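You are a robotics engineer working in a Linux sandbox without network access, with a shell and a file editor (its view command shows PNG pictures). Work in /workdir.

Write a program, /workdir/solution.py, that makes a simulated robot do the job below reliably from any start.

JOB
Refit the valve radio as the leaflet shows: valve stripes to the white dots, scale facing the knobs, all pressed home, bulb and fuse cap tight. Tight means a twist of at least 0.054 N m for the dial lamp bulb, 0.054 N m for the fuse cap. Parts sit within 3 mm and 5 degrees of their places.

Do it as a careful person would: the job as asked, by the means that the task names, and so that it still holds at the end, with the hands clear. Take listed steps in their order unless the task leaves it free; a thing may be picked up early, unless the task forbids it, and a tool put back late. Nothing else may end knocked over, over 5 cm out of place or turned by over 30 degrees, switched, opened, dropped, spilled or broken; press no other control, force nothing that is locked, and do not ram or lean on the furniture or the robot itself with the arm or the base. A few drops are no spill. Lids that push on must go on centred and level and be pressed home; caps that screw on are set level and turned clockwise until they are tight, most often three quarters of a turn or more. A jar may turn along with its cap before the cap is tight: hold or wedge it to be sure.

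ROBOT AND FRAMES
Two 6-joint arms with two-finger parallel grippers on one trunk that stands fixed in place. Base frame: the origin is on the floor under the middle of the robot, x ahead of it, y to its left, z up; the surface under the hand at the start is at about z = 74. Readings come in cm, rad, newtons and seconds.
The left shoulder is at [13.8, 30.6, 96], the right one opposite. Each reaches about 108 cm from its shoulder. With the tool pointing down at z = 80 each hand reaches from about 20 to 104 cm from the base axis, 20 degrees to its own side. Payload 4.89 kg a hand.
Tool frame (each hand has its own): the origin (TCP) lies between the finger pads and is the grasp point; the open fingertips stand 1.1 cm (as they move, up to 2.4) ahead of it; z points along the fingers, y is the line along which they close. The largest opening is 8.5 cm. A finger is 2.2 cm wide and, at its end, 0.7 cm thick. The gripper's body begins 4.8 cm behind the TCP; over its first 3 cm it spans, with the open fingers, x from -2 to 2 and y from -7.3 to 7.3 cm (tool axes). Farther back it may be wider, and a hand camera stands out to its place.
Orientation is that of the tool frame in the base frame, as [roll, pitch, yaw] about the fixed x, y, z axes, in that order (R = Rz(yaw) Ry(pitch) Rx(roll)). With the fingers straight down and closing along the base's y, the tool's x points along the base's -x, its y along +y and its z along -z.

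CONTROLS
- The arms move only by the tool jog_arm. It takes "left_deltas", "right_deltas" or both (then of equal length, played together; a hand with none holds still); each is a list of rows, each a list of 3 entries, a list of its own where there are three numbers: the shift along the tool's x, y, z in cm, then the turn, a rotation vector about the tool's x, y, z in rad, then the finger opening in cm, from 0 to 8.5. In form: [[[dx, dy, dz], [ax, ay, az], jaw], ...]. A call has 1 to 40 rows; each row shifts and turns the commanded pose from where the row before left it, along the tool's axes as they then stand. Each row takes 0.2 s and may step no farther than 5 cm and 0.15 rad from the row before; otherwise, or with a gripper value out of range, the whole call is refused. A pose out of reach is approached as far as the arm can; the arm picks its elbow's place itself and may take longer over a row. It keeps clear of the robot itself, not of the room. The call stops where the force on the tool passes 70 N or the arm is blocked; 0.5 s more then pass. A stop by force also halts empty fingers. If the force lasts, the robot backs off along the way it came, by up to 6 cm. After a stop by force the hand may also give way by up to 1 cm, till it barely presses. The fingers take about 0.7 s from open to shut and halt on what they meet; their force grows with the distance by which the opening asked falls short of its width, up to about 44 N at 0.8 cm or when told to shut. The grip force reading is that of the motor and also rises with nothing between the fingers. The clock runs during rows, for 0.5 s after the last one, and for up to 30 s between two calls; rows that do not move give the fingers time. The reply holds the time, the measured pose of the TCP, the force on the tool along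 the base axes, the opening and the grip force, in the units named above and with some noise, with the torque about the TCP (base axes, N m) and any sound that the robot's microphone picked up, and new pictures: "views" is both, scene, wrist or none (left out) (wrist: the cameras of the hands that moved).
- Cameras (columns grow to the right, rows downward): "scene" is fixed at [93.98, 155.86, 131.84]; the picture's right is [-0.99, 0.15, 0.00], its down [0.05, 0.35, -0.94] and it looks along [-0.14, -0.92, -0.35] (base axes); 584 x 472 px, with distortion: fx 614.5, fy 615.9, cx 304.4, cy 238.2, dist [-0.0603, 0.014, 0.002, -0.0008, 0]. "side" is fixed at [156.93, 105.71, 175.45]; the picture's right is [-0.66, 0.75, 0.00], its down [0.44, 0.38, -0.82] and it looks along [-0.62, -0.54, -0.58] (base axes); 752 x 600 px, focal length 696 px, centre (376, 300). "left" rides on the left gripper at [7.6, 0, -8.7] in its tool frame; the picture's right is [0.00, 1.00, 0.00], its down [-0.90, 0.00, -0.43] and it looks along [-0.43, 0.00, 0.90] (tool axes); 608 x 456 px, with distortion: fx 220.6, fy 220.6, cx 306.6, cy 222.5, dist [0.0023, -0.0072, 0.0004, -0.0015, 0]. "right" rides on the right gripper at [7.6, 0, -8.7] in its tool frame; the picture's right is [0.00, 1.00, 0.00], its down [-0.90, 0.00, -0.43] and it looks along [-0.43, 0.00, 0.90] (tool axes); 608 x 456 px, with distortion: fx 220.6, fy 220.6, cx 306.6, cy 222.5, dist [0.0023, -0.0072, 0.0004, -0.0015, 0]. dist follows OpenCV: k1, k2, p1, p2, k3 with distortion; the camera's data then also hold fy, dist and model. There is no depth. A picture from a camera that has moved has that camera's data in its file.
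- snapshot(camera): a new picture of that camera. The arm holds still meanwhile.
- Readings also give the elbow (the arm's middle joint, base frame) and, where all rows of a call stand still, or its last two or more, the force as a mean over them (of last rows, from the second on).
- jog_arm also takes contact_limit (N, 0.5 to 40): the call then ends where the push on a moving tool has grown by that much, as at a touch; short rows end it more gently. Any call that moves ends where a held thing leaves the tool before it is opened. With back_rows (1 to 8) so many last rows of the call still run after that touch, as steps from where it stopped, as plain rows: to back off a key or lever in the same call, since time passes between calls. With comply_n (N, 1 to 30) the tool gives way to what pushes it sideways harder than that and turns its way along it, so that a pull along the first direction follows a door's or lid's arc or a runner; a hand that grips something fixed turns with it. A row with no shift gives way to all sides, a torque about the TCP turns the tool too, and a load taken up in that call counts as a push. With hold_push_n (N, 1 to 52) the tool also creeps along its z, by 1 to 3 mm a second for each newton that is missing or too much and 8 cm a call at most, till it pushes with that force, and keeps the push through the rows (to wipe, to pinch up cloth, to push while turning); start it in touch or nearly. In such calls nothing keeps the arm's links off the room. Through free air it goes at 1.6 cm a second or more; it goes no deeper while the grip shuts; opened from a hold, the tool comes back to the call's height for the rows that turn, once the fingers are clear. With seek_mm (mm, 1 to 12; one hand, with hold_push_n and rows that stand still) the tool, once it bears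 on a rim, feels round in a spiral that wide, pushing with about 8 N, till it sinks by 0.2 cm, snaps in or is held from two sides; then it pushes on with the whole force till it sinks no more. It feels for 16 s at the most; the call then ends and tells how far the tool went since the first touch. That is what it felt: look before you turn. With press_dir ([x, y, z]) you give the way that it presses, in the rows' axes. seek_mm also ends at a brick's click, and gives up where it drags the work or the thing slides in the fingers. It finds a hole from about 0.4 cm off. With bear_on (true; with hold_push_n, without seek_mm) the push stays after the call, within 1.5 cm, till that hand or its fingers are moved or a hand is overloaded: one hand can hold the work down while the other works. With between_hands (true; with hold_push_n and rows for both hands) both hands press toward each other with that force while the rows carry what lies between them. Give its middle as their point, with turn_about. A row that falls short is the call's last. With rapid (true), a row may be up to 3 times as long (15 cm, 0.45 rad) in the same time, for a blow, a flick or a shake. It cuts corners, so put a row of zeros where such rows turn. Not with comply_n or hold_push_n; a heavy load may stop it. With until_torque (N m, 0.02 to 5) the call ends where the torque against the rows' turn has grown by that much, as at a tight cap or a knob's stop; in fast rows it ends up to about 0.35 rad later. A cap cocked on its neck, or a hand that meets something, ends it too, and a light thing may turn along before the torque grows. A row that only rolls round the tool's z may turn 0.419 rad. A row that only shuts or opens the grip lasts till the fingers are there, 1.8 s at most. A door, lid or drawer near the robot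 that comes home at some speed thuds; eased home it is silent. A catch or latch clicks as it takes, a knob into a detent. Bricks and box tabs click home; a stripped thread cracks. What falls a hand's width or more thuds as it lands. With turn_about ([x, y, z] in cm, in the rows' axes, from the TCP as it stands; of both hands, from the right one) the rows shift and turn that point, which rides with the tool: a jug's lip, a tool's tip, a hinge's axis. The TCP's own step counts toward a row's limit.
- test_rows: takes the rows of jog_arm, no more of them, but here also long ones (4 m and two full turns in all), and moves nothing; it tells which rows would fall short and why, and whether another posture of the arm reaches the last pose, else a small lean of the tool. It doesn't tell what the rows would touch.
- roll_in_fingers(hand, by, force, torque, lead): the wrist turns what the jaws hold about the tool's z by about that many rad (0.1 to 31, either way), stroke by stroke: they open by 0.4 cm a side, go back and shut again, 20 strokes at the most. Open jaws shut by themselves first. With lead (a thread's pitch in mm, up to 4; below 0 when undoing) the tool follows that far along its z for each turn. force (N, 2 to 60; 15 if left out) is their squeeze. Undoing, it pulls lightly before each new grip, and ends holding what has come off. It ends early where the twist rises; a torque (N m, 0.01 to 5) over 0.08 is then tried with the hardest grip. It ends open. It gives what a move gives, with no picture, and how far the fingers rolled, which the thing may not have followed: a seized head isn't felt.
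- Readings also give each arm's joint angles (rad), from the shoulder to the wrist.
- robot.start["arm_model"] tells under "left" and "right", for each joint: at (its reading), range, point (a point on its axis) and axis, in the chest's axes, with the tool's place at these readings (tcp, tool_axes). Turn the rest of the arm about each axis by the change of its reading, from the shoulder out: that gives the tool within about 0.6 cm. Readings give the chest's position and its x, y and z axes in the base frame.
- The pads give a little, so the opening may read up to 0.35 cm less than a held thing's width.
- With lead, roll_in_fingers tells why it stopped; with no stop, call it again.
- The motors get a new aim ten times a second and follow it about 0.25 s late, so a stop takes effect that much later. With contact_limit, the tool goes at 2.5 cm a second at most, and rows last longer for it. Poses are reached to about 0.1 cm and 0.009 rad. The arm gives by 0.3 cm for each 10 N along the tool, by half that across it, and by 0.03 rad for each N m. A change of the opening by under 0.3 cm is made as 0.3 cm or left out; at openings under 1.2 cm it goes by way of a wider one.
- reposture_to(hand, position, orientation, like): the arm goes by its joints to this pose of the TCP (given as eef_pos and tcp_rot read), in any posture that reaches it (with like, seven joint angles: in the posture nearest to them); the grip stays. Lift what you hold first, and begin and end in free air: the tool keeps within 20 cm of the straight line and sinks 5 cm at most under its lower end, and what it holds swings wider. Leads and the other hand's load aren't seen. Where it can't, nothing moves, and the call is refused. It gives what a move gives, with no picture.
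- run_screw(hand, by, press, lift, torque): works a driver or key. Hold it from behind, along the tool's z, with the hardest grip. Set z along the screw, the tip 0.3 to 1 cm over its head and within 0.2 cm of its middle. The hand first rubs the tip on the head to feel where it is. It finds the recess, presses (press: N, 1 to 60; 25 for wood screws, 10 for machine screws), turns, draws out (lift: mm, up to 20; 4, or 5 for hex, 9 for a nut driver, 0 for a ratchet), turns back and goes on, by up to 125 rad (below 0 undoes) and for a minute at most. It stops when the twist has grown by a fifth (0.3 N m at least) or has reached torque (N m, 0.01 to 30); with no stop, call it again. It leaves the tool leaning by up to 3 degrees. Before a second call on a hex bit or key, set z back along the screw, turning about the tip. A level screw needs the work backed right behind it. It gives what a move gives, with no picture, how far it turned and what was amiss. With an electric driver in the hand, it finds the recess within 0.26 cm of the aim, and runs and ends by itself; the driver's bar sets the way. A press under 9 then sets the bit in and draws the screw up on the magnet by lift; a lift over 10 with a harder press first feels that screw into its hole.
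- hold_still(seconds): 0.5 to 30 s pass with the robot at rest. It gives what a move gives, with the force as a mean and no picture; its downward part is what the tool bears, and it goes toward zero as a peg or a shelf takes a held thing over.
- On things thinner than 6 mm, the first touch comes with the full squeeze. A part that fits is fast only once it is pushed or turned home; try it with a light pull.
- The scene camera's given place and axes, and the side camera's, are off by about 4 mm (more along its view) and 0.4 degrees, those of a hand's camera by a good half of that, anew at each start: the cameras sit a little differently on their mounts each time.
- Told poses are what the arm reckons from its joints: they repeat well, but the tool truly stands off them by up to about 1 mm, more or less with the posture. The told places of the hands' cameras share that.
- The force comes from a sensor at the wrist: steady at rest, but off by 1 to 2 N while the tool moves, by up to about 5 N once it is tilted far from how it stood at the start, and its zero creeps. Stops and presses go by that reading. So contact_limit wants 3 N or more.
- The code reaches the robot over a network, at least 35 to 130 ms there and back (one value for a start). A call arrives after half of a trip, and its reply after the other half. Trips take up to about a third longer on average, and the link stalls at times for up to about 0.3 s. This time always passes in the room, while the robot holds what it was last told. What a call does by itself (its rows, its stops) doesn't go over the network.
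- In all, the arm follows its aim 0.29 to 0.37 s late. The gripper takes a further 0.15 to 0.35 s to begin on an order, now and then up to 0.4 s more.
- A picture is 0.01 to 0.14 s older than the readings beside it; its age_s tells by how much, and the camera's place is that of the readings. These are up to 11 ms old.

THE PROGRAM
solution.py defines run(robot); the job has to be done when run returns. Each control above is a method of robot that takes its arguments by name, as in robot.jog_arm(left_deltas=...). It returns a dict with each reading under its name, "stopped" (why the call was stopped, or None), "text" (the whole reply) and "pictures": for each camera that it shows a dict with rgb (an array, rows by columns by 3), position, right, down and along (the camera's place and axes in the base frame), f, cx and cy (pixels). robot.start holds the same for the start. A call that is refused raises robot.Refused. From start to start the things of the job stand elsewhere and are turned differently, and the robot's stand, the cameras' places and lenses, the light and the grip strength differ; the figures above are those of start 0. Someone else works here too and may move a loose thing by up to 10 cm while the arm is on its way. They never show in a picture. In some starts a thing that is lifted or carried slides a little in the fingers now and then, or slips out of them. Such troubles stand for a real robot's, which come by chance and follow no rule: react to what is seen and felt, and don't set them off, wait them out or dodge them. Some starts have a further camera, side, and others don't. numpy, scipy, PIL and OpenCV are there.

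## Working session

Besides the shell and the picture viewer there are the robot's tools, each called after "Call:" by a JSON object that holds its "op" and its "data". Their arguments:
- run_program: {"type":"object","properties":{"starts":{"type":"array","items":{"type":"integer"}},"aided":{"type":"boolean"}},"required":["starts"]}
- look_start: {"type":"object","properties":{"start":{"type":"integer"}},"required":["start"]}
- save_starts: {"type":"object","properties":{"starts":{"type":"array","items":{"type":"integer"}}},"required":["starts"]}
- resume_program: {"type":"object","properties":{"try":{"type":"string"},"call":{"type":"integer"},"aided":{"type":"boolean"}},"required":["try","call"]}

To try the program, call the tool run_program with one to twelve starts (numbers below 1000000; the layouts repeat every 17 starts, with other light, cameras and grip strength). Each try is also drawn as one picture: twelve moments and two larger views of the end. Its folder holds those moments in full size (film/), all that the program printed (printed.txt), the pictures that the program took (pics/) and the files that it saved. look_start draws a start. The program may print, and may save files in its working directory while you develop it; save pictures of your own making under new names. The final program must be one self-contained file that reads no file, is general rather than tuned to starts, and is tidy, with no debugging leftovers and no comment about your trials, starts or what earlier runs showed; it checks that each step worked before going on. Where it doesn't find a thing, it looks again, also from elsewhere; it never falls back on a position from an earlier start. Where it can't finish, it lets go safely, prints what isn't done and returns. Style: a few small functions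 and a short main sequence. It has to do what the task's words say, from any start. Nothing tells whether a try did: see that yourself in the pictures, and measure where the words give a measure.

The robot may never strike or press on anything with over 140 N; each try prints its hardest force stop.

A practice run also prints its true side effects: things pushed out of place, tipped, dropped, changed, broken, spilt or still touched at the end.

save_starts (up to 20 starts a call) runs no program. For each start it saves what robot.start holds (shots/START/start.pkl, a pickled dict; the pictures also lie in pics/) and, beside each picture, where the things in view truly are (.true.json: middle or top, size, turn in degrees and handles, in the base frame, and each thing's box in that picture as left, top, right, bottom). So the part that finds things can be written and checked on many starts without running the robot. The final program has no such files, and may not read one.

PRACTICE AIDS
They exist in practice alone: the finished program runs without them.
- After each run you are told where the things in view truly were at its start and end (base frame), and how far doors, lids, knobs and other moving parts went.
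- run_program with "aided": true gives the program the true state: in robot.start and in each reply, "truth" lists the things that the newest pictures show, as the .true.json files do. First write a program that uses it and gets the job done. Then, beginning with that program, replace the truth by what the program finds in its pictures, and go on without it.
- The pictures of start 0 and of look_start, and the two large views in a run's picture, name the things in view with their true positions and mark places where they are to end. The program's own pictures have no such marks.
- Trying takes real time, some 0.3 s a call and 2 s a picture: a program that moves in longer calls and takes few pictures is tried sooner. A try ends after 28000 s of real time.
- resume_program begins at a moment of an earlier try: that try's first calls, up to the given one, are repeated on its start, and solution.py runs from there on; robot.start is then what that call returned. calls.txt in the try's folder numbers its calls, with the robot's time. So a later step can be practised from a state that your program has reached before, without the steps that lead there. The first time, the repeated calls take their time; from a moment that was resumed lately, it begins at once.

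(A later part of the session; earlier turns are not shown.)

```bash
cd /workdir && wc -l src/*.py && cat src/10_geometry.py src/20_kinematics.py src/25_hand.py
```

```text
   79 src/10_geometry.py
   56 src/20_kinematics.py
   65 src/25_hand.py
  133 src/30_pictures.py
  144 src/35_models.py
  131 src/40_fitting.py
  167 src/45_finding.py
  113 src/50_solids.py
  125 src/55_planning.py
  173 src/60_bench.py
  168 src/65_looking.py
  323 src/70_handling.py
  116 src/80_main.py
 1793 total
"""Refits the valve radio in the order of its leaflet. Lengths are in cm, poses are 4 x 4 matrices."""
import functools
import itertools
from dataclasses import dataclass, replace

import cv2
import numpy as np
from scipy.optimize import least_squares, minimize
from scipy.spatial.transform import Rotation

X, Y, Z = np.eye(3)
TABLE_Z, TRAY_Z, RACK_Z, DECK_Z = 74.0, 76.2, 76.4, 78.6
TALL = 85.8  # no loose part in the rack reaches higher


class Trouble(Exception):
    """A step did not work out; the text tells how."""


# ---------------------------------------------------------------- poses

def unit(v):
    return np.asarray(v, float) / np.linalg.norm(v, axis=-1, keepdims=True)


def pose(position=(0, 0, 0), rotation=np.eye(3)):
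    T = np.eye(4)
    T[:3, :3], T[:3, 3] = rotation, position
    return T


def shift(x=0.0, y=0.0, z=0.0):
    return pose((x, y, z))


def turn(vector):
    return pose(rotation=Rotation.from_rotvec(vector).as_matrix())


def flat(x, y, z, yaw):
    return shift(x, y, z) @ turn(Z * yaw)


def aimed(position, z_axis, x_hint):
    """The pose with this z axis whose x axis is nearest to the hint."""
    z = unit(z_axis)
    y = unit(np.cross(z, x_hint))
    return pose(position, np.c_[np.cross(y, z), y, z])


def inverse(T):
    return np.linalg.inv(T)


def apply(T, points):
    return np.asarray(points, float) @ T[:3, :3].T + T[:3, 3]


def rotvec(T):
    return Rotation.from_matrix(T[:3, :3]).as_rotvec()


def gap(A, B):
    """Distance and angle between two poses."""
    return np.linalg.norm(A[:3, 3] - B[:3, 3]), np.linalg.norm(rotvec(inverse(A) @ B))


def compass(count):
    return np.arange(count) * 2 * np.pi / count


def heading(angle):
    return np.array([np.cos(angle), np.sin(angle), 0.0])


def yaw_of(T):
    return np.arctan2(T[1, 0], T[0, 0])


# ---------------------------------------------------------------- arm kinematics

UPPER_ARM, FOREARM, SIDE_STEP, WRIST, HAND = 42.5, 39.2, 13.4, 10.0, 24.2
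ROLL_LIMIT = 3.0


def shoulder(side):
    """side is +1 for the left arm and -1 for the right one."""
    return np.array([6.0, 42.0 * side, 96.0])


def dot(a, b):
    return (a * b).sum(-1)


def arm_plane(azimuth):
    zero = np.zeros_like(azimuth)
    return np.stack([np.cos(azimuth), np.sin(azimuth), zero], -1), np.stack([-np.sin(azimuth), np.cos(azimuth), zero], -1)


def forward(side, joints):
    """Tool poses for rows of six joint angles, and the points elbow, forearm end, first and second wrist."""
    pan, lift, bend, pitch, swing, roll = np.asarray(joints).T[:, :, None]
    out, across = arm_plane(-side * pan[:, 0])
    elbow = shoulder(side) + UPPER_ARM * (np.sin(lift) * out + np.cos(lift) * Z)
    end = elbow + FOREARM * (np.sin(lift + bend) * out + np.cos(lift + bend) * Z)
    lean = pitch - lift - bend
    link = np.cos(lean) * out + np.sin(lean) * Z
    z = (np.sin(lean) * out - np.cos(lean) * Z) * np.sin(swing) - side * across * np.cos(swing)
    x = -link * np.cos(roll) + side * np.cross(z, link) * np.sin(roll)
    first = end - side * SIDE_STEP * across
    second = first + WRIST * link
    tools = np.tile(np.eye(4), (len(z), 1, 1))
    tools[:, :3] = np.stack([x, np.cross(z, x), z, second + HAND * z], -1)
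    return tools, (elbow, end, first, second)


def backward(side, tools):
    """Joint angles (elbow up) for a stack of tool poses, and whether each pose is within reach."""
    x, z = tools[:, :3, 0], tools[:, :3, 2]
    wrist = tools[:, :3, 3] - HAND * z - shoulder(side)
    radius = np.maximum(np.hypot(wrist[:, 0], wrist[:, 1]), SIDE_STEP)
    azimuth = np.arctan2(wrist[:, 1], wrist[:, 0]) + side * np.arcsin(SIDE_STEP / radius)
    out, across = arm_plane(azimuth)
    swing = np.arccos(np.clip(-side * dot(z, across), -1, 1))
    lean = np.arctan2(dot(z, out), -z[:, 2])
    link = np.cos(lean)[:, None] * out + np.sin(lean)[:, None] * Z
    u, v = dot(wrist - WRIST * link, out), (wrist - WRIST * link)[:, 2]
    cosine = (u * u + v * v - UPPER_ARM ** 2 - FOREARM ** 2) / (2 * UPPER_ARM * FOREARM)
    bend = np.arccos(np.clip(cosine, -1, 1))
    lift = np.arctan2(u, v) - np.arctan2(FOREARM * np.sin(bend), UPPER_ARM + FOREARM * np.cos(bend))
    roll = np.arctan2(side * dot(np.cross(link, x), z), -dot(link, x))
    joints = np.stack([-side * azimuth, lift, bend, lean + lift + bend, swing, roll], -1)
    return joints, (bend > 0.1) & (bend < 2.7) & (abs(roll) < ROLL_LIMIT) & (np.sin(swing) > 0.25) & (radius > 25)


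# ---------------------------------------------------------------- moving one hand

def between(A, B, step=4.5, angle=0.14):
    """Poses on the straight way from A (left out) to B."""
    distance, turned = gap(A, B)
    count = int(max(1, np.ceil(distance / step), np.ceil(turned / angle)))
    rotation = rotvec(inverse(A) @ B)
    return [pose(A[:3, 3] + (B - A)[:3, 3] * k, (A @ turn(rotation * k))[:3, :3]) for k in np.arange(1, count + 1) / count]


class Hand:
    def __init__(self, robot, name):
        self.robot, self.name, self.side = robot, name, 1 if name == "left" else -1
        self.mount, self.grey = np.eye(4), None
        self.snaps = 0
        self.read(robot.start)
        self.jaw = min(self.opening, 8.5)

    def read(self, reply):
        self.reply, self.stopped = reply, reply.get("stopped")
        self.snaps += "snap" in "".join(line for line in reply["text"].splitlines() if line.startswith("heard"))
        reading = lambda key: np.array(reply[f"{self.name}_{key}"], float)
        self.tool = pose(reading("eef_pos"), Rotation.from_euler("xyz", reading("tcp_rot")).as_matrix())
        self.opening, self.squeeze = float(reading("opening")), float(reading("grasp_force"))
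        self.force, self.torque = reading("wrist_force"), reading("torque")

    def play(self, poses, **options):
        """Runs the tool through the poses; tells whether it got through without a stop."""
        poses = [T for A, B in zip([self.tool] + poses, poses) for T in between(A, B, 4.9, 0.148)]
        steps = [inverse(A) @ B for A, B in zip([self.tool] + poses, poses)]
        rows = [[step[:3, 3].tolist(), rotvec(step).tolist(), float(self.jaw)] for step in steps]
        for first in range(0, len(rows), 40):
            self.read(self.robot.jog_arm(**{f"{self.name}_deltas": rows[first:first + 40]}, **options))
            if self.stopped:
                return False
        return True

    def line(self, goal, step=4.5, rest=0, **options):
        return self.play(between(self.tool, goal, step) + [goal] * rest, **options)

    def settle(self, goal):
        """Takes out what is left of the way to the goal."""
        for _ in range(3):
            distance, angle = gap(self.tool, goal)
            if distance < 0.04 and angle < 0.003:
                break
            self.line(pose(0.75 * goal[:3, 3] + 0.25 * self.tool[:3, 3], goal[:3, :3]), rest=1)

    def grip(self, jaw):
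        self.jaw = float(np.clip(jaw, 0, 8.5))
        self.play([self.tool])

    def roll(self, angle):
        """One stroke of a screwing turn; gives how far the fingers got."""
        self.read(self.robot.roll_in_fingers(hand=self.name, by=angle, force=20, torque=0.07, lead=2))
        return self.reply["fingers rolled"]

    def rest(self, seconds=0.5):
        self.read(self.robot.hold_still(seconds=seconds))

    def look(self):
        picture = self.robot.snapshot(camera=self.name)["pictures"][self.name]
        return View(picture, self, self.tool, self.opening)
```

```bash
cd /workdir && cat src/70_handling.py
```

```text
# ---------------------------------------------------------------- deciding where a part goes next

def seat_move(bench, part, options):
    """The best of the grasps with which the part can go straight into its seat."""
    if part.kind.symmetry and not part.roll_known:
        return None
    if len(part.kind.bands) > 1:
        options = [replace(grasp, cost=grasp.cost + (1 + grasp.hold[1, 0]) / 2) for grasp in options if grasp.hold[2, 2] < -0.9]
    return next(pairings(bench.solids(part), bench.hand.side, [grasp for grasp in options if grasp.firm], bench.seats(part)), None)


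def staging_move(bench, part, options, goals, onward, away, limit):
    """The best move to one of the goals; its cost, which must be below the limit, includes that of the onward moves from there."""
    side, solids, best, tried = bench.hand.side, bench.solids(part), None, []
    goals = [T for T in goals if bench.has_room(part, T, -0.8) and (away is None or np.linalg.norm(T[:3, 3] - away) > 12)]
    costs = np.array([1 + 0.2 * max(0, np.linalg.norm((T[:3, 3] - shoulder(side))[:2]) - 82) for T in goals])
    for move in pairings(solids, side, options, goals, costs):
        if move.cost > limit or len(tried) > (5 if best else 14):
            break
        if not any(move.goal is T for T in tried):
            tried.append(move.goal)
            here = part.T, part.roll_known
            part.T, part.roll_known = move.goal, True
            further = grasps(solids, side, part)
            for step in onward:
                after = step(bench, part, further)
                if after and move.cost + after.cost < limit:
                    best, limit = replace(move, cost=move.cost + after.cost), move.cost + after.cost - 0.3
                if after:
                    break
            part.T, part.roll_known = here
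    return best


def hole_move(bench, part, options, away=None, limit=20.0):
    """The same for standing the part in one of the trays' places."""
    holes = [T @ turn(Z * roll) for T in bench.stands(part) for roll in compass({"coil can": 4, "scale": 1}.get(part.name, 12))]
    if part.name == "capacitor" and not part.roll_known:
        options = [grasp for grasp in options if shows_pins(grasp)] or options
    return staging_move(bench, part, options, holes, [seat_move], away, limit)


def shows_pins(grasp):
    eye = apply(grasp.hold, CAMERA[:3, 3])
    return np.hypot(eye[0], eye[1]) > 1.6 * eye[2]


def rest_move(bench, part, options, T, away=None, limit=20.0):
    """The same for laying the part, now at T, down elsewhere, turned about the upright only."""
    tilt = pose(rotation=T[:3, :3]) @ shift(z=-part.kind.height / 2)
    resting = shift(z=-min(apply(tilt, piece)[:, 2].min() for piece in part.kind.pieces)) @ tilt
    goals = [flat(*spot, yaw) @ resting for spot in bench.free_spots(part) for yaw in compass(12)]
    return staging_move(bench, part, options, goals, [seat_move, hole_move], away, limit)


def next_move(bench, part, options, T, away=None):
    """The first move on the cheapest way to the part's seat, and whether it ends there."""
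    best = direct = seat_move(bench, part, options) if away is None else None
    if part.kind.pins or not best and not is_upright(T):
        best = hole_move(bench, part, options, away, best.cost - 1 if best else 20.0) or best
    if not (is_upright(T) and part.kind.pins):
        best = rest_move(bench, part, options, T, away, best.cost - 1.5 if best else 20.0) or best
    return best, best is direct


# ---------------------------------------------------------------- picking and placing

def pick(bench, part, grasp, views):
    """Lifts the part; tells whether it came free."""
    hand = bench.hand
    hand.jaw = grasp.width + 2 * grasp.slack
    travel(bench, backed_off(part.T @ grasp.hold, HOVER))
    view = hand.look()
    bench.track(view)
    T = refit(views + [view], part.kind, part.T, bench.solids(part))[0]
    if gap(T, part.T)[0] > 0.6 or is_missing(view, part.kind, T, bench.solids(part)):
        raise Trouble("it is no longer where it was")
    tool = T @ grasp.hold
    hand.line(backed_off(tool, HOVER - 1), rest=1)
    hand.settle(backed_off(tool, HOVER - 1))
    if not hand.play(between(hand.tool, backed_off(tool, 1.5), 0.5) + between(backed_off(tool, 1.5), tool, 0.25), contact_limit=6):
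        raise Trouble("the fingers met something on their way down")
    hand.settle(tool)
    hand.grip(grasp.width - 1.2)
    if abs(hand.opening - grasp.width) > min(0.4, 0.7 * grasp.width):
        hand.grip(grasp.width + 2 * grasp.slack)
        raise Trouble("the fingers did not close on it")
    bench.load, bench.grasp, part.T = part, replace(grasp, width=hand.opening), None
    if not hand.line(shift(z=1.6) @ tool, 0.3, contact_limit=10) and bench.is_holding():
        hand.line(tool, 0.3, contact_limit=6)
        let_go(bench)
        return False
    check_load(bench)
    hand.line(shift(z=HOVER) @ tool, 2.0)
    check_load(bench)
    return True


def check_load(bench):
    if not bench.is_holding():
        raise Trouble("it slipped out of the fingers")


def held_pose(view, kind, grasp):
    """The pose of the held part that the picture bears out. It may have slid or swung between the pads."""
    start = view.tool @ inverse(grasp.hold)
    pivot = aimed(apply(view.tool, Z * (fingertip(grasp.width) - 1)), start[:3, 2], view.tool[:3, 1])
    slips = [shift(0, y, z) for y, z in ((0.35, 0), (-0.35, 0), (0, 0.35), (0, -0.35), (0, -0.7), (0, -1.1), (0.5, -0.5), (-0.5, -0.5))]
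    fits = []
    for slip in [np.eye(4)] + slips + [turn(X * angle) for angle in (0.15, -0.15)]:
        place = lambda n, view=None: pivot @ slip @ shift(*n[:3]) @ turn((n[3], n[4], 0)) @ inverse(pivot) @ start
        n, share = fit_edges([view], kind.pieces, place, (0.01, 0.03, 0.03, 0.01, 0.005), (4, 2.5, 2, 2))
        fits.append((share - 0.1 * bool(fits), place(n)))
    return max(fits, key=lambda fit: fit[0])[1]


def measure_load(bench):
    """Corrects the hold, and the near fixtures, by a picture."""
    hand, part, grasp = bench.hand, bench.load, bench.grasp
    view, kind = hand.look(), part.kind
    check_load(bench)
    if part.name != "scale":
        T = held_pose(view, kind, grasp)
        if kind.symmetry and not kind.square:
            roll = pin_roll([view], kind, T) if shows_pins(grasp) else stripe_roll([view], T) if kind.symmetry == 1 else None
            if roll is not None:
                T, part.roll_known = T @ turn(Z * roll), True
        grasp.hold = inverse(T) @ view.tool
    bench.track(view)


def let_go(bench):
    hand, part, grasp = bench.hand, bench.load, bench.grasp
    part.T, bench.load = hand.tool @ inverse(grasp.hold), None
    hand.grip(grasp.width + 0.8)
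    hand.play(between(hand.tool, backed_off(hand.tool, 1.5), 0.75) + between(backed_off(hand.tool, 1.5), backed_off(hand.tool, HOVER), 2.5))


def give_way(hand, force, torque, axis):
    """A small level move that eases the side force on the tool, and the twist about the upright through the point axis."""
    sideways = (0.02 * force[:2] * (abs(force[:2]) > 0.8)).clip(-0.08, 0.08)
    if axis is None:
        return shift(*sideways)
    twist = torque[2] + np.cross(hand.tool[:3, 3] - axis, force)[2] / 100
    twisted = abs(twist) > 0.04 + 0.1 * np.hypot(*hand.tool[:2, 2])
    return shift(*axis) @ flat(*sideways, 0, np.clip(0.1 * twist * twisted, -0.02, 0.02)) @ shift(*-axis)


def ease_down(hand, home, depth, touch, push, axis=None):
    """Lowers the tool toward the height home, giving way, till the force is touch or, once it is well in, push.

    Gives the height over home at which it ends, and the way from the TCP to where it then bears."""
    hand.rest()
    force0, torque0, snaps = hand.force, hand.torque, hand.snaps
    for count in range(70):
        force, height = hand.force - force0, hand.tool[2, 3] - home
        limit = np.interp(depth - height, (0.05, 0.15, 0.45), (touch, max(touch, min(push, 18)), push))
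        room = height if height < depth - 0.45 else height - depth
        if force[2] > limit or height < -0.7 or hand.snaps > snaps and force[2] > 10:
            break
        eased = give_way(hand, force, hand.torque - torque0, axis) @ hand.tool
        if force[2] < 1.5 and room > 0.6:
            hand.line(shift(z=0.3 - room) @ eased, 0.2, rest=1, contact_limit=4)
        else:
            strained = count < 30 and (gap(eased, hand.tool)[1] > 0.01 or np.linalg.norm(force[:2]) > 4)
            hand.line(shift(z=-0.03 if strained else -np.clip(0.025 * (limit + 1 - force[2]), 0.1, 0.25)) @ eased, rest=1)
    lever = 100 * np.cross(Z, hand.torque - torque0) / max(force[2], 1)
    hand.line(shift(z=0.022 * max(0, force[2] - 2)) @ hand.tool)
    return height, lever


def probes(kind):
    """Offsets (x, y, roll) to try in turn where a part does not find its place at once."""
    ring = lambda radius, count: [(*radius * heading(angle + radius)[:2], 0) for angle in compass(count)]
    twists = lambda angle: [(0, 0, angle), (0, 0, -angle)] * (kind.symmetry > 0 and not kind.square)
    return twists(0.15) + ring(0.2, 6) + twists(0.33) + ring(0.38, 8)


def set_in(bench, goal, depth, free, touch, push, slack):
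    """Feels the held part into the place at goal, till it is within slack of it.

    Where it lands on a rim, it tries away from a caught end, or round about."""
    hand, kind, offset, around = bench.hand, bench.load.kind, np.zeros(3), probes(bench.load.kind)
    pinned = len(kind.pins) > 1 and is_upright(goal)
    for _ in range(len(around) + 1):
        tool = nudged(goal, offset) @ bench.grasp.hold
        if hand.line(shift(z=free) @ tool, 1.5, rest=1, contact_limit=6):
            hand.settle(shift(z=free) @ tool)
        else:
            hand.line(shift(z=0.4) @ hand.tool)
        height, lever = ease_down(hand, tool[2, 3], depth, touch, push, nudged(goal, offset)[:3, 3] if pinned else None)
        check_load(bench)
        if -0.6 < height < slack:
            return
        if pinned and depth + 0.15 < height < depth + 1.3:
            goal, height = shift(z=height - depth) @ goal, depth
        hand.line(shift(z=max(0.3, free - height)) @ hand.tool, 0.5)
        if height < depth - 0.45 or not around:
            break
        end = lever @ goal[:3, 0] if kind.half[0] > 5 else 0
        offset = offset - 0.14 * np.sign(end) * goal[:3, 0] if abs(end) > 5 else np.array(around.pop(0))
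    raise Trouble("it did not go in")


def from_above(bench, part, height, opening, rolls=(0,), tilt=0.0):
    """A roomy tool pose that has the fingertips at this height of the seated part, or None."""
    side, solids = bench.hand.side, bench.solids(*[other for other in bench.parts if other.place == part.place])
    tools = np.array([bench.seats(part)[0] @ flat(0, 0, height, yaw) @ turn(X * (np.pi + tilt)) @ shift(z=-fingertip(opening))
                      for yaw in compass(36)])
    room = np.min([approach_clearance(solids, side, tools @ turn(Z * roll), gripper_balls(opening)) for roll in rolls], 0)
    wrist = backward(side, np.r_[tools, [bench.hand.tool]])[0][:, 5]
    room[wrist[:-1] - max(rolls) < -ROLL_LIMIT] = -1
    return tools[np.argmax(np.where(room > 0, room.clip(None, 1.0), -9) - 0.05 * abs(wrist[:-1] - wrist[-1]))] if room.max() > 0 else None


def feel_for(bench, part, move, to_seat):
    """The numbers for set_in: depth, free height, touch and push force, and slack."""
    if to_seat:
        push = part.touch if not part.pressed else 27 if move.hold[2, 2] < -0.8 else 18
        return part.depth, part.free, part.touch, push, min(part.depth - 0.45, 1.0) if part.pressed else 0.4
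    sunk = 4.3 if part.name == "scale" else bench.floor(move.goal[None, :3, 3])[0] - move.goal[2, 3]
    return (sunk, sunk + 0.4, 3, 3, min(sunk - 0.45, 1.0)) if sunk > 0.5 else (1, 0.6, 2.2, 2.2, 0.55)


def deliver(bench, move, to_seat, away=None):
    """Takes the held part to the move's goal, or to a better one if it turns out to sit otherwise in the fingers."""
    part, hand, solids = bench.load, bench.hand, bench.solids()
    for _ in range(3):
        frame = "deck" if to_seat else "tray" if bench.covers("tray", move.goal[:3, 3]) else "rack"
        feel, local = feel_for(bench, part, move, to_seat), inverse(bench.frames[frame]) @ move.goal
        travel(bench, shift(z=feel[1] + 1.2) @ move.goal @ bench.grasp.hold)
        measure_load(bench)
        goal = bench.frames[frame] @ local
        if not part.kind.square and not (to_seat and part.kind.symmetry):
            goal = goal @ turn(Z * yaw_of(move.hold @ inverse(bench.grasp.hold)))
        tool = goal @ bench.grasp.hold
        better = not to_seat and away is None and part.name == "capacitor" and seat_move(bench, part, [bench.grasp])
        room = approach_clearance(solids, hand.side, tool[None], gripper_balls(move.width + 0.6))[0]
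        if not better and gap(tool, hand.tool)[1] < 0.3 and room > -0.1:
            set_in(bench, goal, *feel)
            let_go(bench)
            return to_seat
        move, to_seat = next_move(bench, part, [bench.grasp], goal, away)
        if move is None:
            break
    raise Trouble("there is no place to which this hold can take it")


# ---------------------------------------------------------------- freeing a part that can't be grasped

def drag_tools(bench, part, start, stroke):
    """A pose in which the shut fingertips bear on the lying part's top, and which stays clear over the stroke."""
    kind, side = part.kind, bench.hand.side
    point = apply(start, Z * (kind.height / 2 + (0.6 if len(kind.bands) < 2 else -0.6) * bool(kind.pins)))
    point[2] = 2 * point[2] - bench.floor(point)
    if not kind.square and abs(unit(stroke) @ start[:3, 2]) < 0.5:
        point -= unit(stroke) * min(0.5, np.linalg.norm(stroke) / 4)
    choices = list(itertools.product(np.radians((0, 15, 30, 40, 50)), compass(24), (0, np.pi)))
    tools = np.array([shift(*point) @ turn(Z * yaw) @ turn(Y * -tilt) @ turn(X * np.pi) @ shift(1.1 * (tilt > 0), 0, -fingertip(0)) @ turn(Z * camera)
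                      for tilt, yaw, camera in choices])
    room = np.min([approach_clearance(bench.solids(part), side, shift(*stroke * k - 0.15 * Z) @ tools, gripper_balls(0)) for k in (0, 0.5, 1)], 0)
    costs = np.array([tilt for tilt, _, _ in choices]) + 0.3 * abs(tools[:, :3, 1] @ start[:3, 2]) + (0.5 - room).clip(0)
    costs += strain(backward(side, tools)[0]) / 3
    return tools[np.where(room > 0, costs, np.inf).argmin()] if (room > 0).any() else None


def drag_plan(bench, part):
    """The first stroke of the shortest drag, along or across the part, after which it can be grasped."""
    along = unit(part.T[:3, 2] * (1, 1, 0))
    across, solids = np.cross(Z, along), bench.solids(part)
    steps = itertools.product((0, 0.8, -0.8, 1.5, -1.5, 2.5, -2.5, 4, -4), (0, *(s * d for d in (1.5, 3, 5, 7, 10, 13, 17, 22) for s in (1, -1))))
    plans = [legs for a, b in sorted(steps, key=lambda step: 2.5 * abs(step[0]) + abs(step[1]))[1:]
             for legs in ([[a * across, b * along], [b * along, a * across]] if a and b else [[a * across + b * along]])]
    gearing = lambda leg: 1 if part.kind.square or abs(leg @ along) > 0.1 else 2
    for legs in plans:
        stops = [shift(*offset) @ part.T for offset in np.cumsum([0 * Z] + legs, 0)]
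        way = [T for A, B in zip(stops, stops[1:]) for T in between(A, B, 1.5)]
        if bench.on_table(middle_of(part.kind, stops[-1])) and all(bench.has_room(part, T, 0.3) for T in way):
            if any(grasp.slack > 0.3 for grasp in grasps(solids, bench.hand.side, replace(part, T=stops[-1]))):
                strokes = [leg * gearing(leg) * min(1, 1.6 / np.linalg.norm(leg)) ** (gearing(leg) - 1) for leg in legs]
                tools = [drag_tools(bench, part, T, stroke) for T, stroke in zip(stops, strokes)]
                if all(tool is not None for tool in tools):
                    return tools[0], strokes[0], strokes[0] / gearing(legs[0])
    return None


def drag(bench, part, tool, stroke, result):
    hand = bench.hand
    hand.jaw = 0.0
    travel(bench, shift(z=3) @ tool)
    hand.line(shift(z=0.6) @ tool, 1.0, rest=1)
    if hand.line(shift(z=-0.5) @ tool, 0.1, contact_limit=3):
        raise Trouble("the fingertips did not find it")
    end = shift(*stroke) @ hand.tool
    hand.play([hand.tool] * 3 + between(hand.tool, end, max(0.2, np.linalg.norm(stroke) / 30)) + [end] * 2,
              hold_push_n=4, press_dir=(-hand.tool[2, :3]).tolist())
    part.T, part.roll_known = shift(*result) @ part.T, False
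    hand.play(between(hand.tool, shift(z=0.6) @ hand.tool, 0.2) + [shift(z=3) @ hand.tool])


def advance(bench, part, away=None):
    """Handles the part once: drags it free, clears a neighbour away or carries it on. Tells whether it is in its seat."""
    views = inspect(bench, part)
    options = grasps(bench.solids(part), bench.hand.side, part)
    move, to_seat = next_move(bench, part, options, part.T, away)
    if move and pick(bench, part, move, views):
        return deliver(bench, move, to_seat, away)
    if move and gap(part.T, bench.seats(part)[0])[0] > 1.0:
        raise Trouble("it is held fast")
    if move:
        return True
    plan = None if is_upright(part.T) or len(options) > 30 else drag_plan(bench, part)
    if plan:
        drag(bench, part, *plan)
        return False
    others = [other for other in bench.parts if other is not part and other.T is not None and not other.fitted]
    nearest = min(others, key=lambda other: distances([body(other.kind, other.T)], part.middle[None], 20)[0], default=None)
    if away is not None or nearest is None or np.linalg.norm(nearest.middle - part.middle) > 14:
        raise Trouble("the fingers can't get at it")
    advance(bench, nearest, part.middle)
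    return False
```

```bash
cd /workdir && cat src/80_main.py src/55_planning.py
```

```text
# ---------------------------------------------------------------- making a part fast, and the main sequence

def press_home(bench, part):
    """Presses on the part's top with shut fingers."""
    hand, tools = bench.hand, (from_above(bench, part, part.kind.height, 0.0, tilt=tilt) for tilt in (0, 0.15, 0.3))
    tool = next((tool for tool in tools if tool is not None), None)
    if tool is None:
        raise Trouble("the hand has no room over it")
    hand.grip(0.0)
    travel(bench, shift(z=2.5) @ tool)
    hand.line(shift(z=1.3) @ tool, 0.5, rest=1, contact_limit=6)
    snaps = hand.snaps
    height, _ = ease_down(hand, tool[2, 3], 1.5, 15, 45)
    hand.line(shift(z=3) @ tool, 1.0)
    if hand.snaps == snaps and not -0.4 < height < 0.22:
        raise Trouble("it does not sit home")


def final_twist(hand, width):
    """Turns on slowly; tells whether the measured twist got well over what counts as tight."""
    hand.rest()
    zero = hand.torque[2]
    hand.grip(width - 0.3)
    for _ in range(16):
        hand.play([hand.tool @ turn(Z * 0.03)] * 2)
        if hand.torque[2] - zero > 0.1:
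            return True
    return False


def screw_tight(bench, part):
    """Screws in the part that rests on its holder, in strokes as long as the room round it allows."""
    hand, kind, width = bench.hand, part.kind, part.kind.widths[0]
    for stroke in (2.6, 2.0, 1.5, 1.1, 0.7):
        tool = from_above(bench, part, kind.grip[1] - 0.9, width + 1.0, np.arange(-0.1, stroke + 0.6, 0.15))
        if tool is not None:
            break
    else:
        raise Trouble("the hand has no room to turn it")
    hand.jaw = width + 1.2
    travel(bench, shift(z=HOVER) @ tool)
    if likeness([hand.look()], kind, bench.seats(part)[0]) < 0.15:
        raise Trouble("it does not stand on its holder")
    if not hand.line(tool, 1.0, rest=1, contact_limit=6):
        raise Trouble("the fingers met something on their way down")
    hand.settle(tool)
    hand.jaw, tight = width + 0.9, False
    for _ in range(int(34 / stroke)):
        part.screwed += hand.roll(stroke)
        tight = bool(hand.stopped) and part.screwed > 6 and final_twist(hand, width)
        if tight or hand.stopped:
            break
        hand.grip(width + 0.9)
        hand.line(shift(z=hand.tool[2, 3] - tool[2, 3]) @ tool, rest=1)
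    hand.grip(width + 1.0)
    hand.line(shift(z=HOVER) @ hand.tool, 2.0)
    if not tight:
        raise Trouble("it did not get tight")


def recover(bench):
    """Gets the hand empty and clear after a step went wrong."""
    hand, part = bench.hand, bench.load
    hand.rest()
    if bench.is_holding():
        T = hand.tool @ inverse(bench.grasp.hold)
        move = hole_move(bench, part, [bench.grasp]) or rest_move(bench, part, [bench.grasp], T)
        if move is None:
            raise Trouble("there is no place to put it down")
        deliver(bench, move, False, away=np.zeros(3))
        return
    bench.load = None
    hand.line(backed_off(hand.tool, max(0.0, 86 - hand.tool[2, 3])), 1.5)
    if part:
        part.T = lying(part.kind, *hand.tool[:2, 3], TABLE_Z + min(part.kind.half), 0)


def fit(bench, part):
    troubles = 0
    for _ in range(16):
        try:
            if bench.load:
                recover(bench)
            snaps = bench.hand.snaps
            if advance(bench, part):
                if part.name in ("bulb", "fuse cap"):
                    screw_tight(bench, part)
                elif part.pressed and bench.hand.snaps == snaps:
                    press_home(bench, part)
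                part.fitted = True
                return
        except Trouble as trouble:
            print(f"{part.name}: {trouble}")
            troubles += 1
            try:
                recover(bench)
                if troubles % 3 == 0:
                    survey(bench)
            except Trouble as trouble:
                print(f"{part.name}: {trouble}")
    raise Trouble(f"the {part.name} could not be fitted")


def run(robot):
    bench = None
    try:
        bench = overview([Hand(robot, "left"), Hand(robot, "right")])
        calibrate(bench)
        survey(bench)
        for part in bench.parts:
            fit(bench, part)
    except Trouble as trouble:
        print(f"Stopped: {trouble}.")
    if bench:
        bench.hand.line(shift(z=max(0.0, 100 - bench.hand.tool[2, 3])) @ bench.hand.tool)
        print("Not fitted:", ", ".join(part.name for part in bench.parts if not part.fitted) or "nothing")
# ---------------------------------------------------------------- choosing grasps

@dataclass(eq=False)
class Part:
    name: str
    place: tuple  # on the deck
    home: float  # the height of its foot over the deck once it is in
    depth: float  # how far it goes down from where a miss would stop it
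    free: float  # how far above home it is clear of its seat
    touch: float  # the force, in N, that tells of a miss
    pressed: bool = True  # whether it has to be pressed home
    T: np.ndarray = None  # its pose, while it is found and not in the hand
    rating: float = 0.0  # how well the pictures bore that pose out
    roll_known: bool = False
    screwed: float = 0.0  # how far it has been turned in its thread
    fitted: bool = False

    @property
    def kind(self):
        return KINDS[self.name]

    @property
    def middle(self):
        return middle_of(self.kind, self.T)


@dataclass(eq=False)
class Grasp:
    hold: np.ndarray  # the tool's pose in the part's frame
    width: float
    slack: float  # room on each side while the fingers come and go
    cost: float
    firm: bool  # good for pushing the part home
    goal: np.ndarray = None  # where the part is to go


def contact_length(kind, axis, hold):
    """How long a stretch of the part the pads bear on."""
    tip, (low, high) = fingertip(kind.widths[axis]), kind.grip
    across = np.arange(0.1 - min(kind.half[1 - axis], 1.5), min(kind.half[1 - axis], 1.5), 0.2) if kind.square else (-0.2, 0, 0.2)
    along = np.arange(low - 0.55, high, 0.1)
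    x, _, ahead = apply(inverse(hold), corners(across, (0,), along)).T
    covered = ((abs(x) < 1.1) & (ahead < tip) & (ahead > tip - 3.7)).reshape(-1, len(along)).sum(0) >= 3
    on_base = len(kind.bands) > 1 and covered[along < low].any()
    return 0.0 if on_base else 0.1 * covered[along > low].sum()


@functools.lru_cache(None)
def holds(kind, axis):
    """Tool poses that close along y on the part's width along that axis, with their cost, firmness and family."""
    width, found = kind.widths[axis], []
    wanted = min(2.6, 0.8 * np.ptp(kind.grip))
    for tilt, camera in itertools.product((0, 15, 30, 40, 50, 60, 75, 90, 110, 130, 145), (0, 1)):
        places = itertools.product(np.linspace(*kind.grip, 7), (-1.3, -1.0, -0.6, -0.3, 0.0, 0.25, 0.45, 0.7, 1.1, 1.9))
        for z, depth in places if tilt else [(z, 0) for z in np.arange(*kind.grip, 0.2)]:
            hold = shift(z=z) @ turn(Y * np.radians(tilt)) @ turn(X * np.pi) @ turn(Z * np.pi * camera) @ shift(z=depth - fingertip(width))
            length, lowest = contact_length(kind, axis, hold), apply(hold, finger_balls(width)[:, :3])[:, 2].min()
            cost = 3 * max(0, 1 - length / wanted) - 0.1 * length + 0.8 * min(tilt / 57, 1.6) ** 2 + 0.03 * lowest + 0.1 * abs(hold[0, 3])
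            if length > 0.45:
                found.append((hold, cost, length > 0.55 * wanted and tilt <= 60, 1000 * tilt + 100 * camera + int(12 * lowest / kind.height + 20)))
    columns = [np.array(column) for column in zip(*found)]
    palm = hand_balls(width)
    free = clearance([body(kind, shift(z=100))], shift(z=100) @ columns[0], palm[abs(palm[:, 1]) < 1]) > 0
    return [column[free] for column in columns]


def rolls(part):
    """The turns about the part's axis at which the fingers may close on it, each with the axis of its thickness there."""
    if part.kind.square:
        return [(0, 1), (np.pi, 1)] + [(np.pi / 2, 0), (-np.pi / 2, 0)] * (part.kind.half[0] < 4)
    if is_upright(part.T):
        return [(roll, 1) for roll in compass(24)]
    return [(np.arctan2(part.T[2, 1], part.T[2, 0]) + np.radians(lean), 1) for lean in (0, -10, 10, -20, 20)]


def strain(joints):
    """A cost for postures near the ends of the elbow's and the wrist's ranges."""
    bend, roll = joints[:, 2], abs(joints[:, 5])
    return 2 * (0.6 - bend).clip(0) + 8 * (bend - 2.48).clip(0) + 0.05 * roll ** 2 + 5 * (roll - 2.7).clip(0)


def grasps(solids, side, part):
    """The ways to take the part where it is."""
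    found = []
    for roll, axis in rolls(part):
        stack, costs, firm, family = holds(part.kind, axis)
        stack, width = turn(Z * roll) @ stack, part.kind.widths[axis]
        tools = part.T @ stack
        joints, usable = backward(side, tools)
        costs = costs + strain(joints) / 2 + (tools[:, 2, 1] / 0.35) ** 2
        usable &= (tools[:, 2, 2] < -0.45) & (abs(tools[:, 2, 1]) < 0.4) & (joints[:, 2] < 2.6)
        usable[usable] = clearance(solids, tools[usable], finger_balls(width + 0.4)[::6]) > 0
        left, best = np.flatnonzero(usable), {}
        for slack, penalty in ((0.7, 0.0), (0.4, 0.3), (0.2, 1.2)):
            room = approach_clearance(solids, side, tools[left], gripper_balls(width + 2 * slack))
            for i, free in zip(left[room > 0], room[room > 0]):
                cost = costs[i] + penalty + 4 * max(0, 0.2 - free)
                if family[i] not in best or cost < best[family[i]].cost:
                    best[family[i]] = Grasp(stack[i], width, slack, cost, firm[i])
            left = left[room < 0.1]
        found += best.values()
    return found


def pairings(solids, side, options, goals, goal_costs=0.0):
    """The grasps, each with a goal at which the hand has room to let go, the best first."""
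    if not options or not len(goals):
        return
    tools = (np.array(goals)[None] @ np.array([grasp.hold for grasp in options])[:, None]).reshape(-1, 4, 4)
    joints, reachable = backward(side, tools)
    costs = (np.array([grasp.cost for grasp in options])[:, None] + goal_costs + np.zeros(len(goals))).ravel()
    costs = costs + strain(joints)
    order = [i for i in np.argsort(costs) if reachable[i] and tools[i, 2, 2] < -0.45]
    for first in range(0, min(len(order), 6000), 300):
        batch = np.array(order[first:first + 300])
        widths = np.array([options[i // len(goals)].width for i in batch])
        room = np.zeros(len(batch))
        for width in set(widths):
            room[widths == width] = approach_clearance(solids, side, tools[batch[widths == width]], gripper_balls(width + 0.8))
        totals = costs[batch] + 2 * (0.5 - room).clip(0)
        for k in np.argsort(totals):
            if room[k] > 0:
                yield replace(options[batch[k] // len(goals)], goal=goals[batch[k] % len(goals)], cost=totals[k])
```

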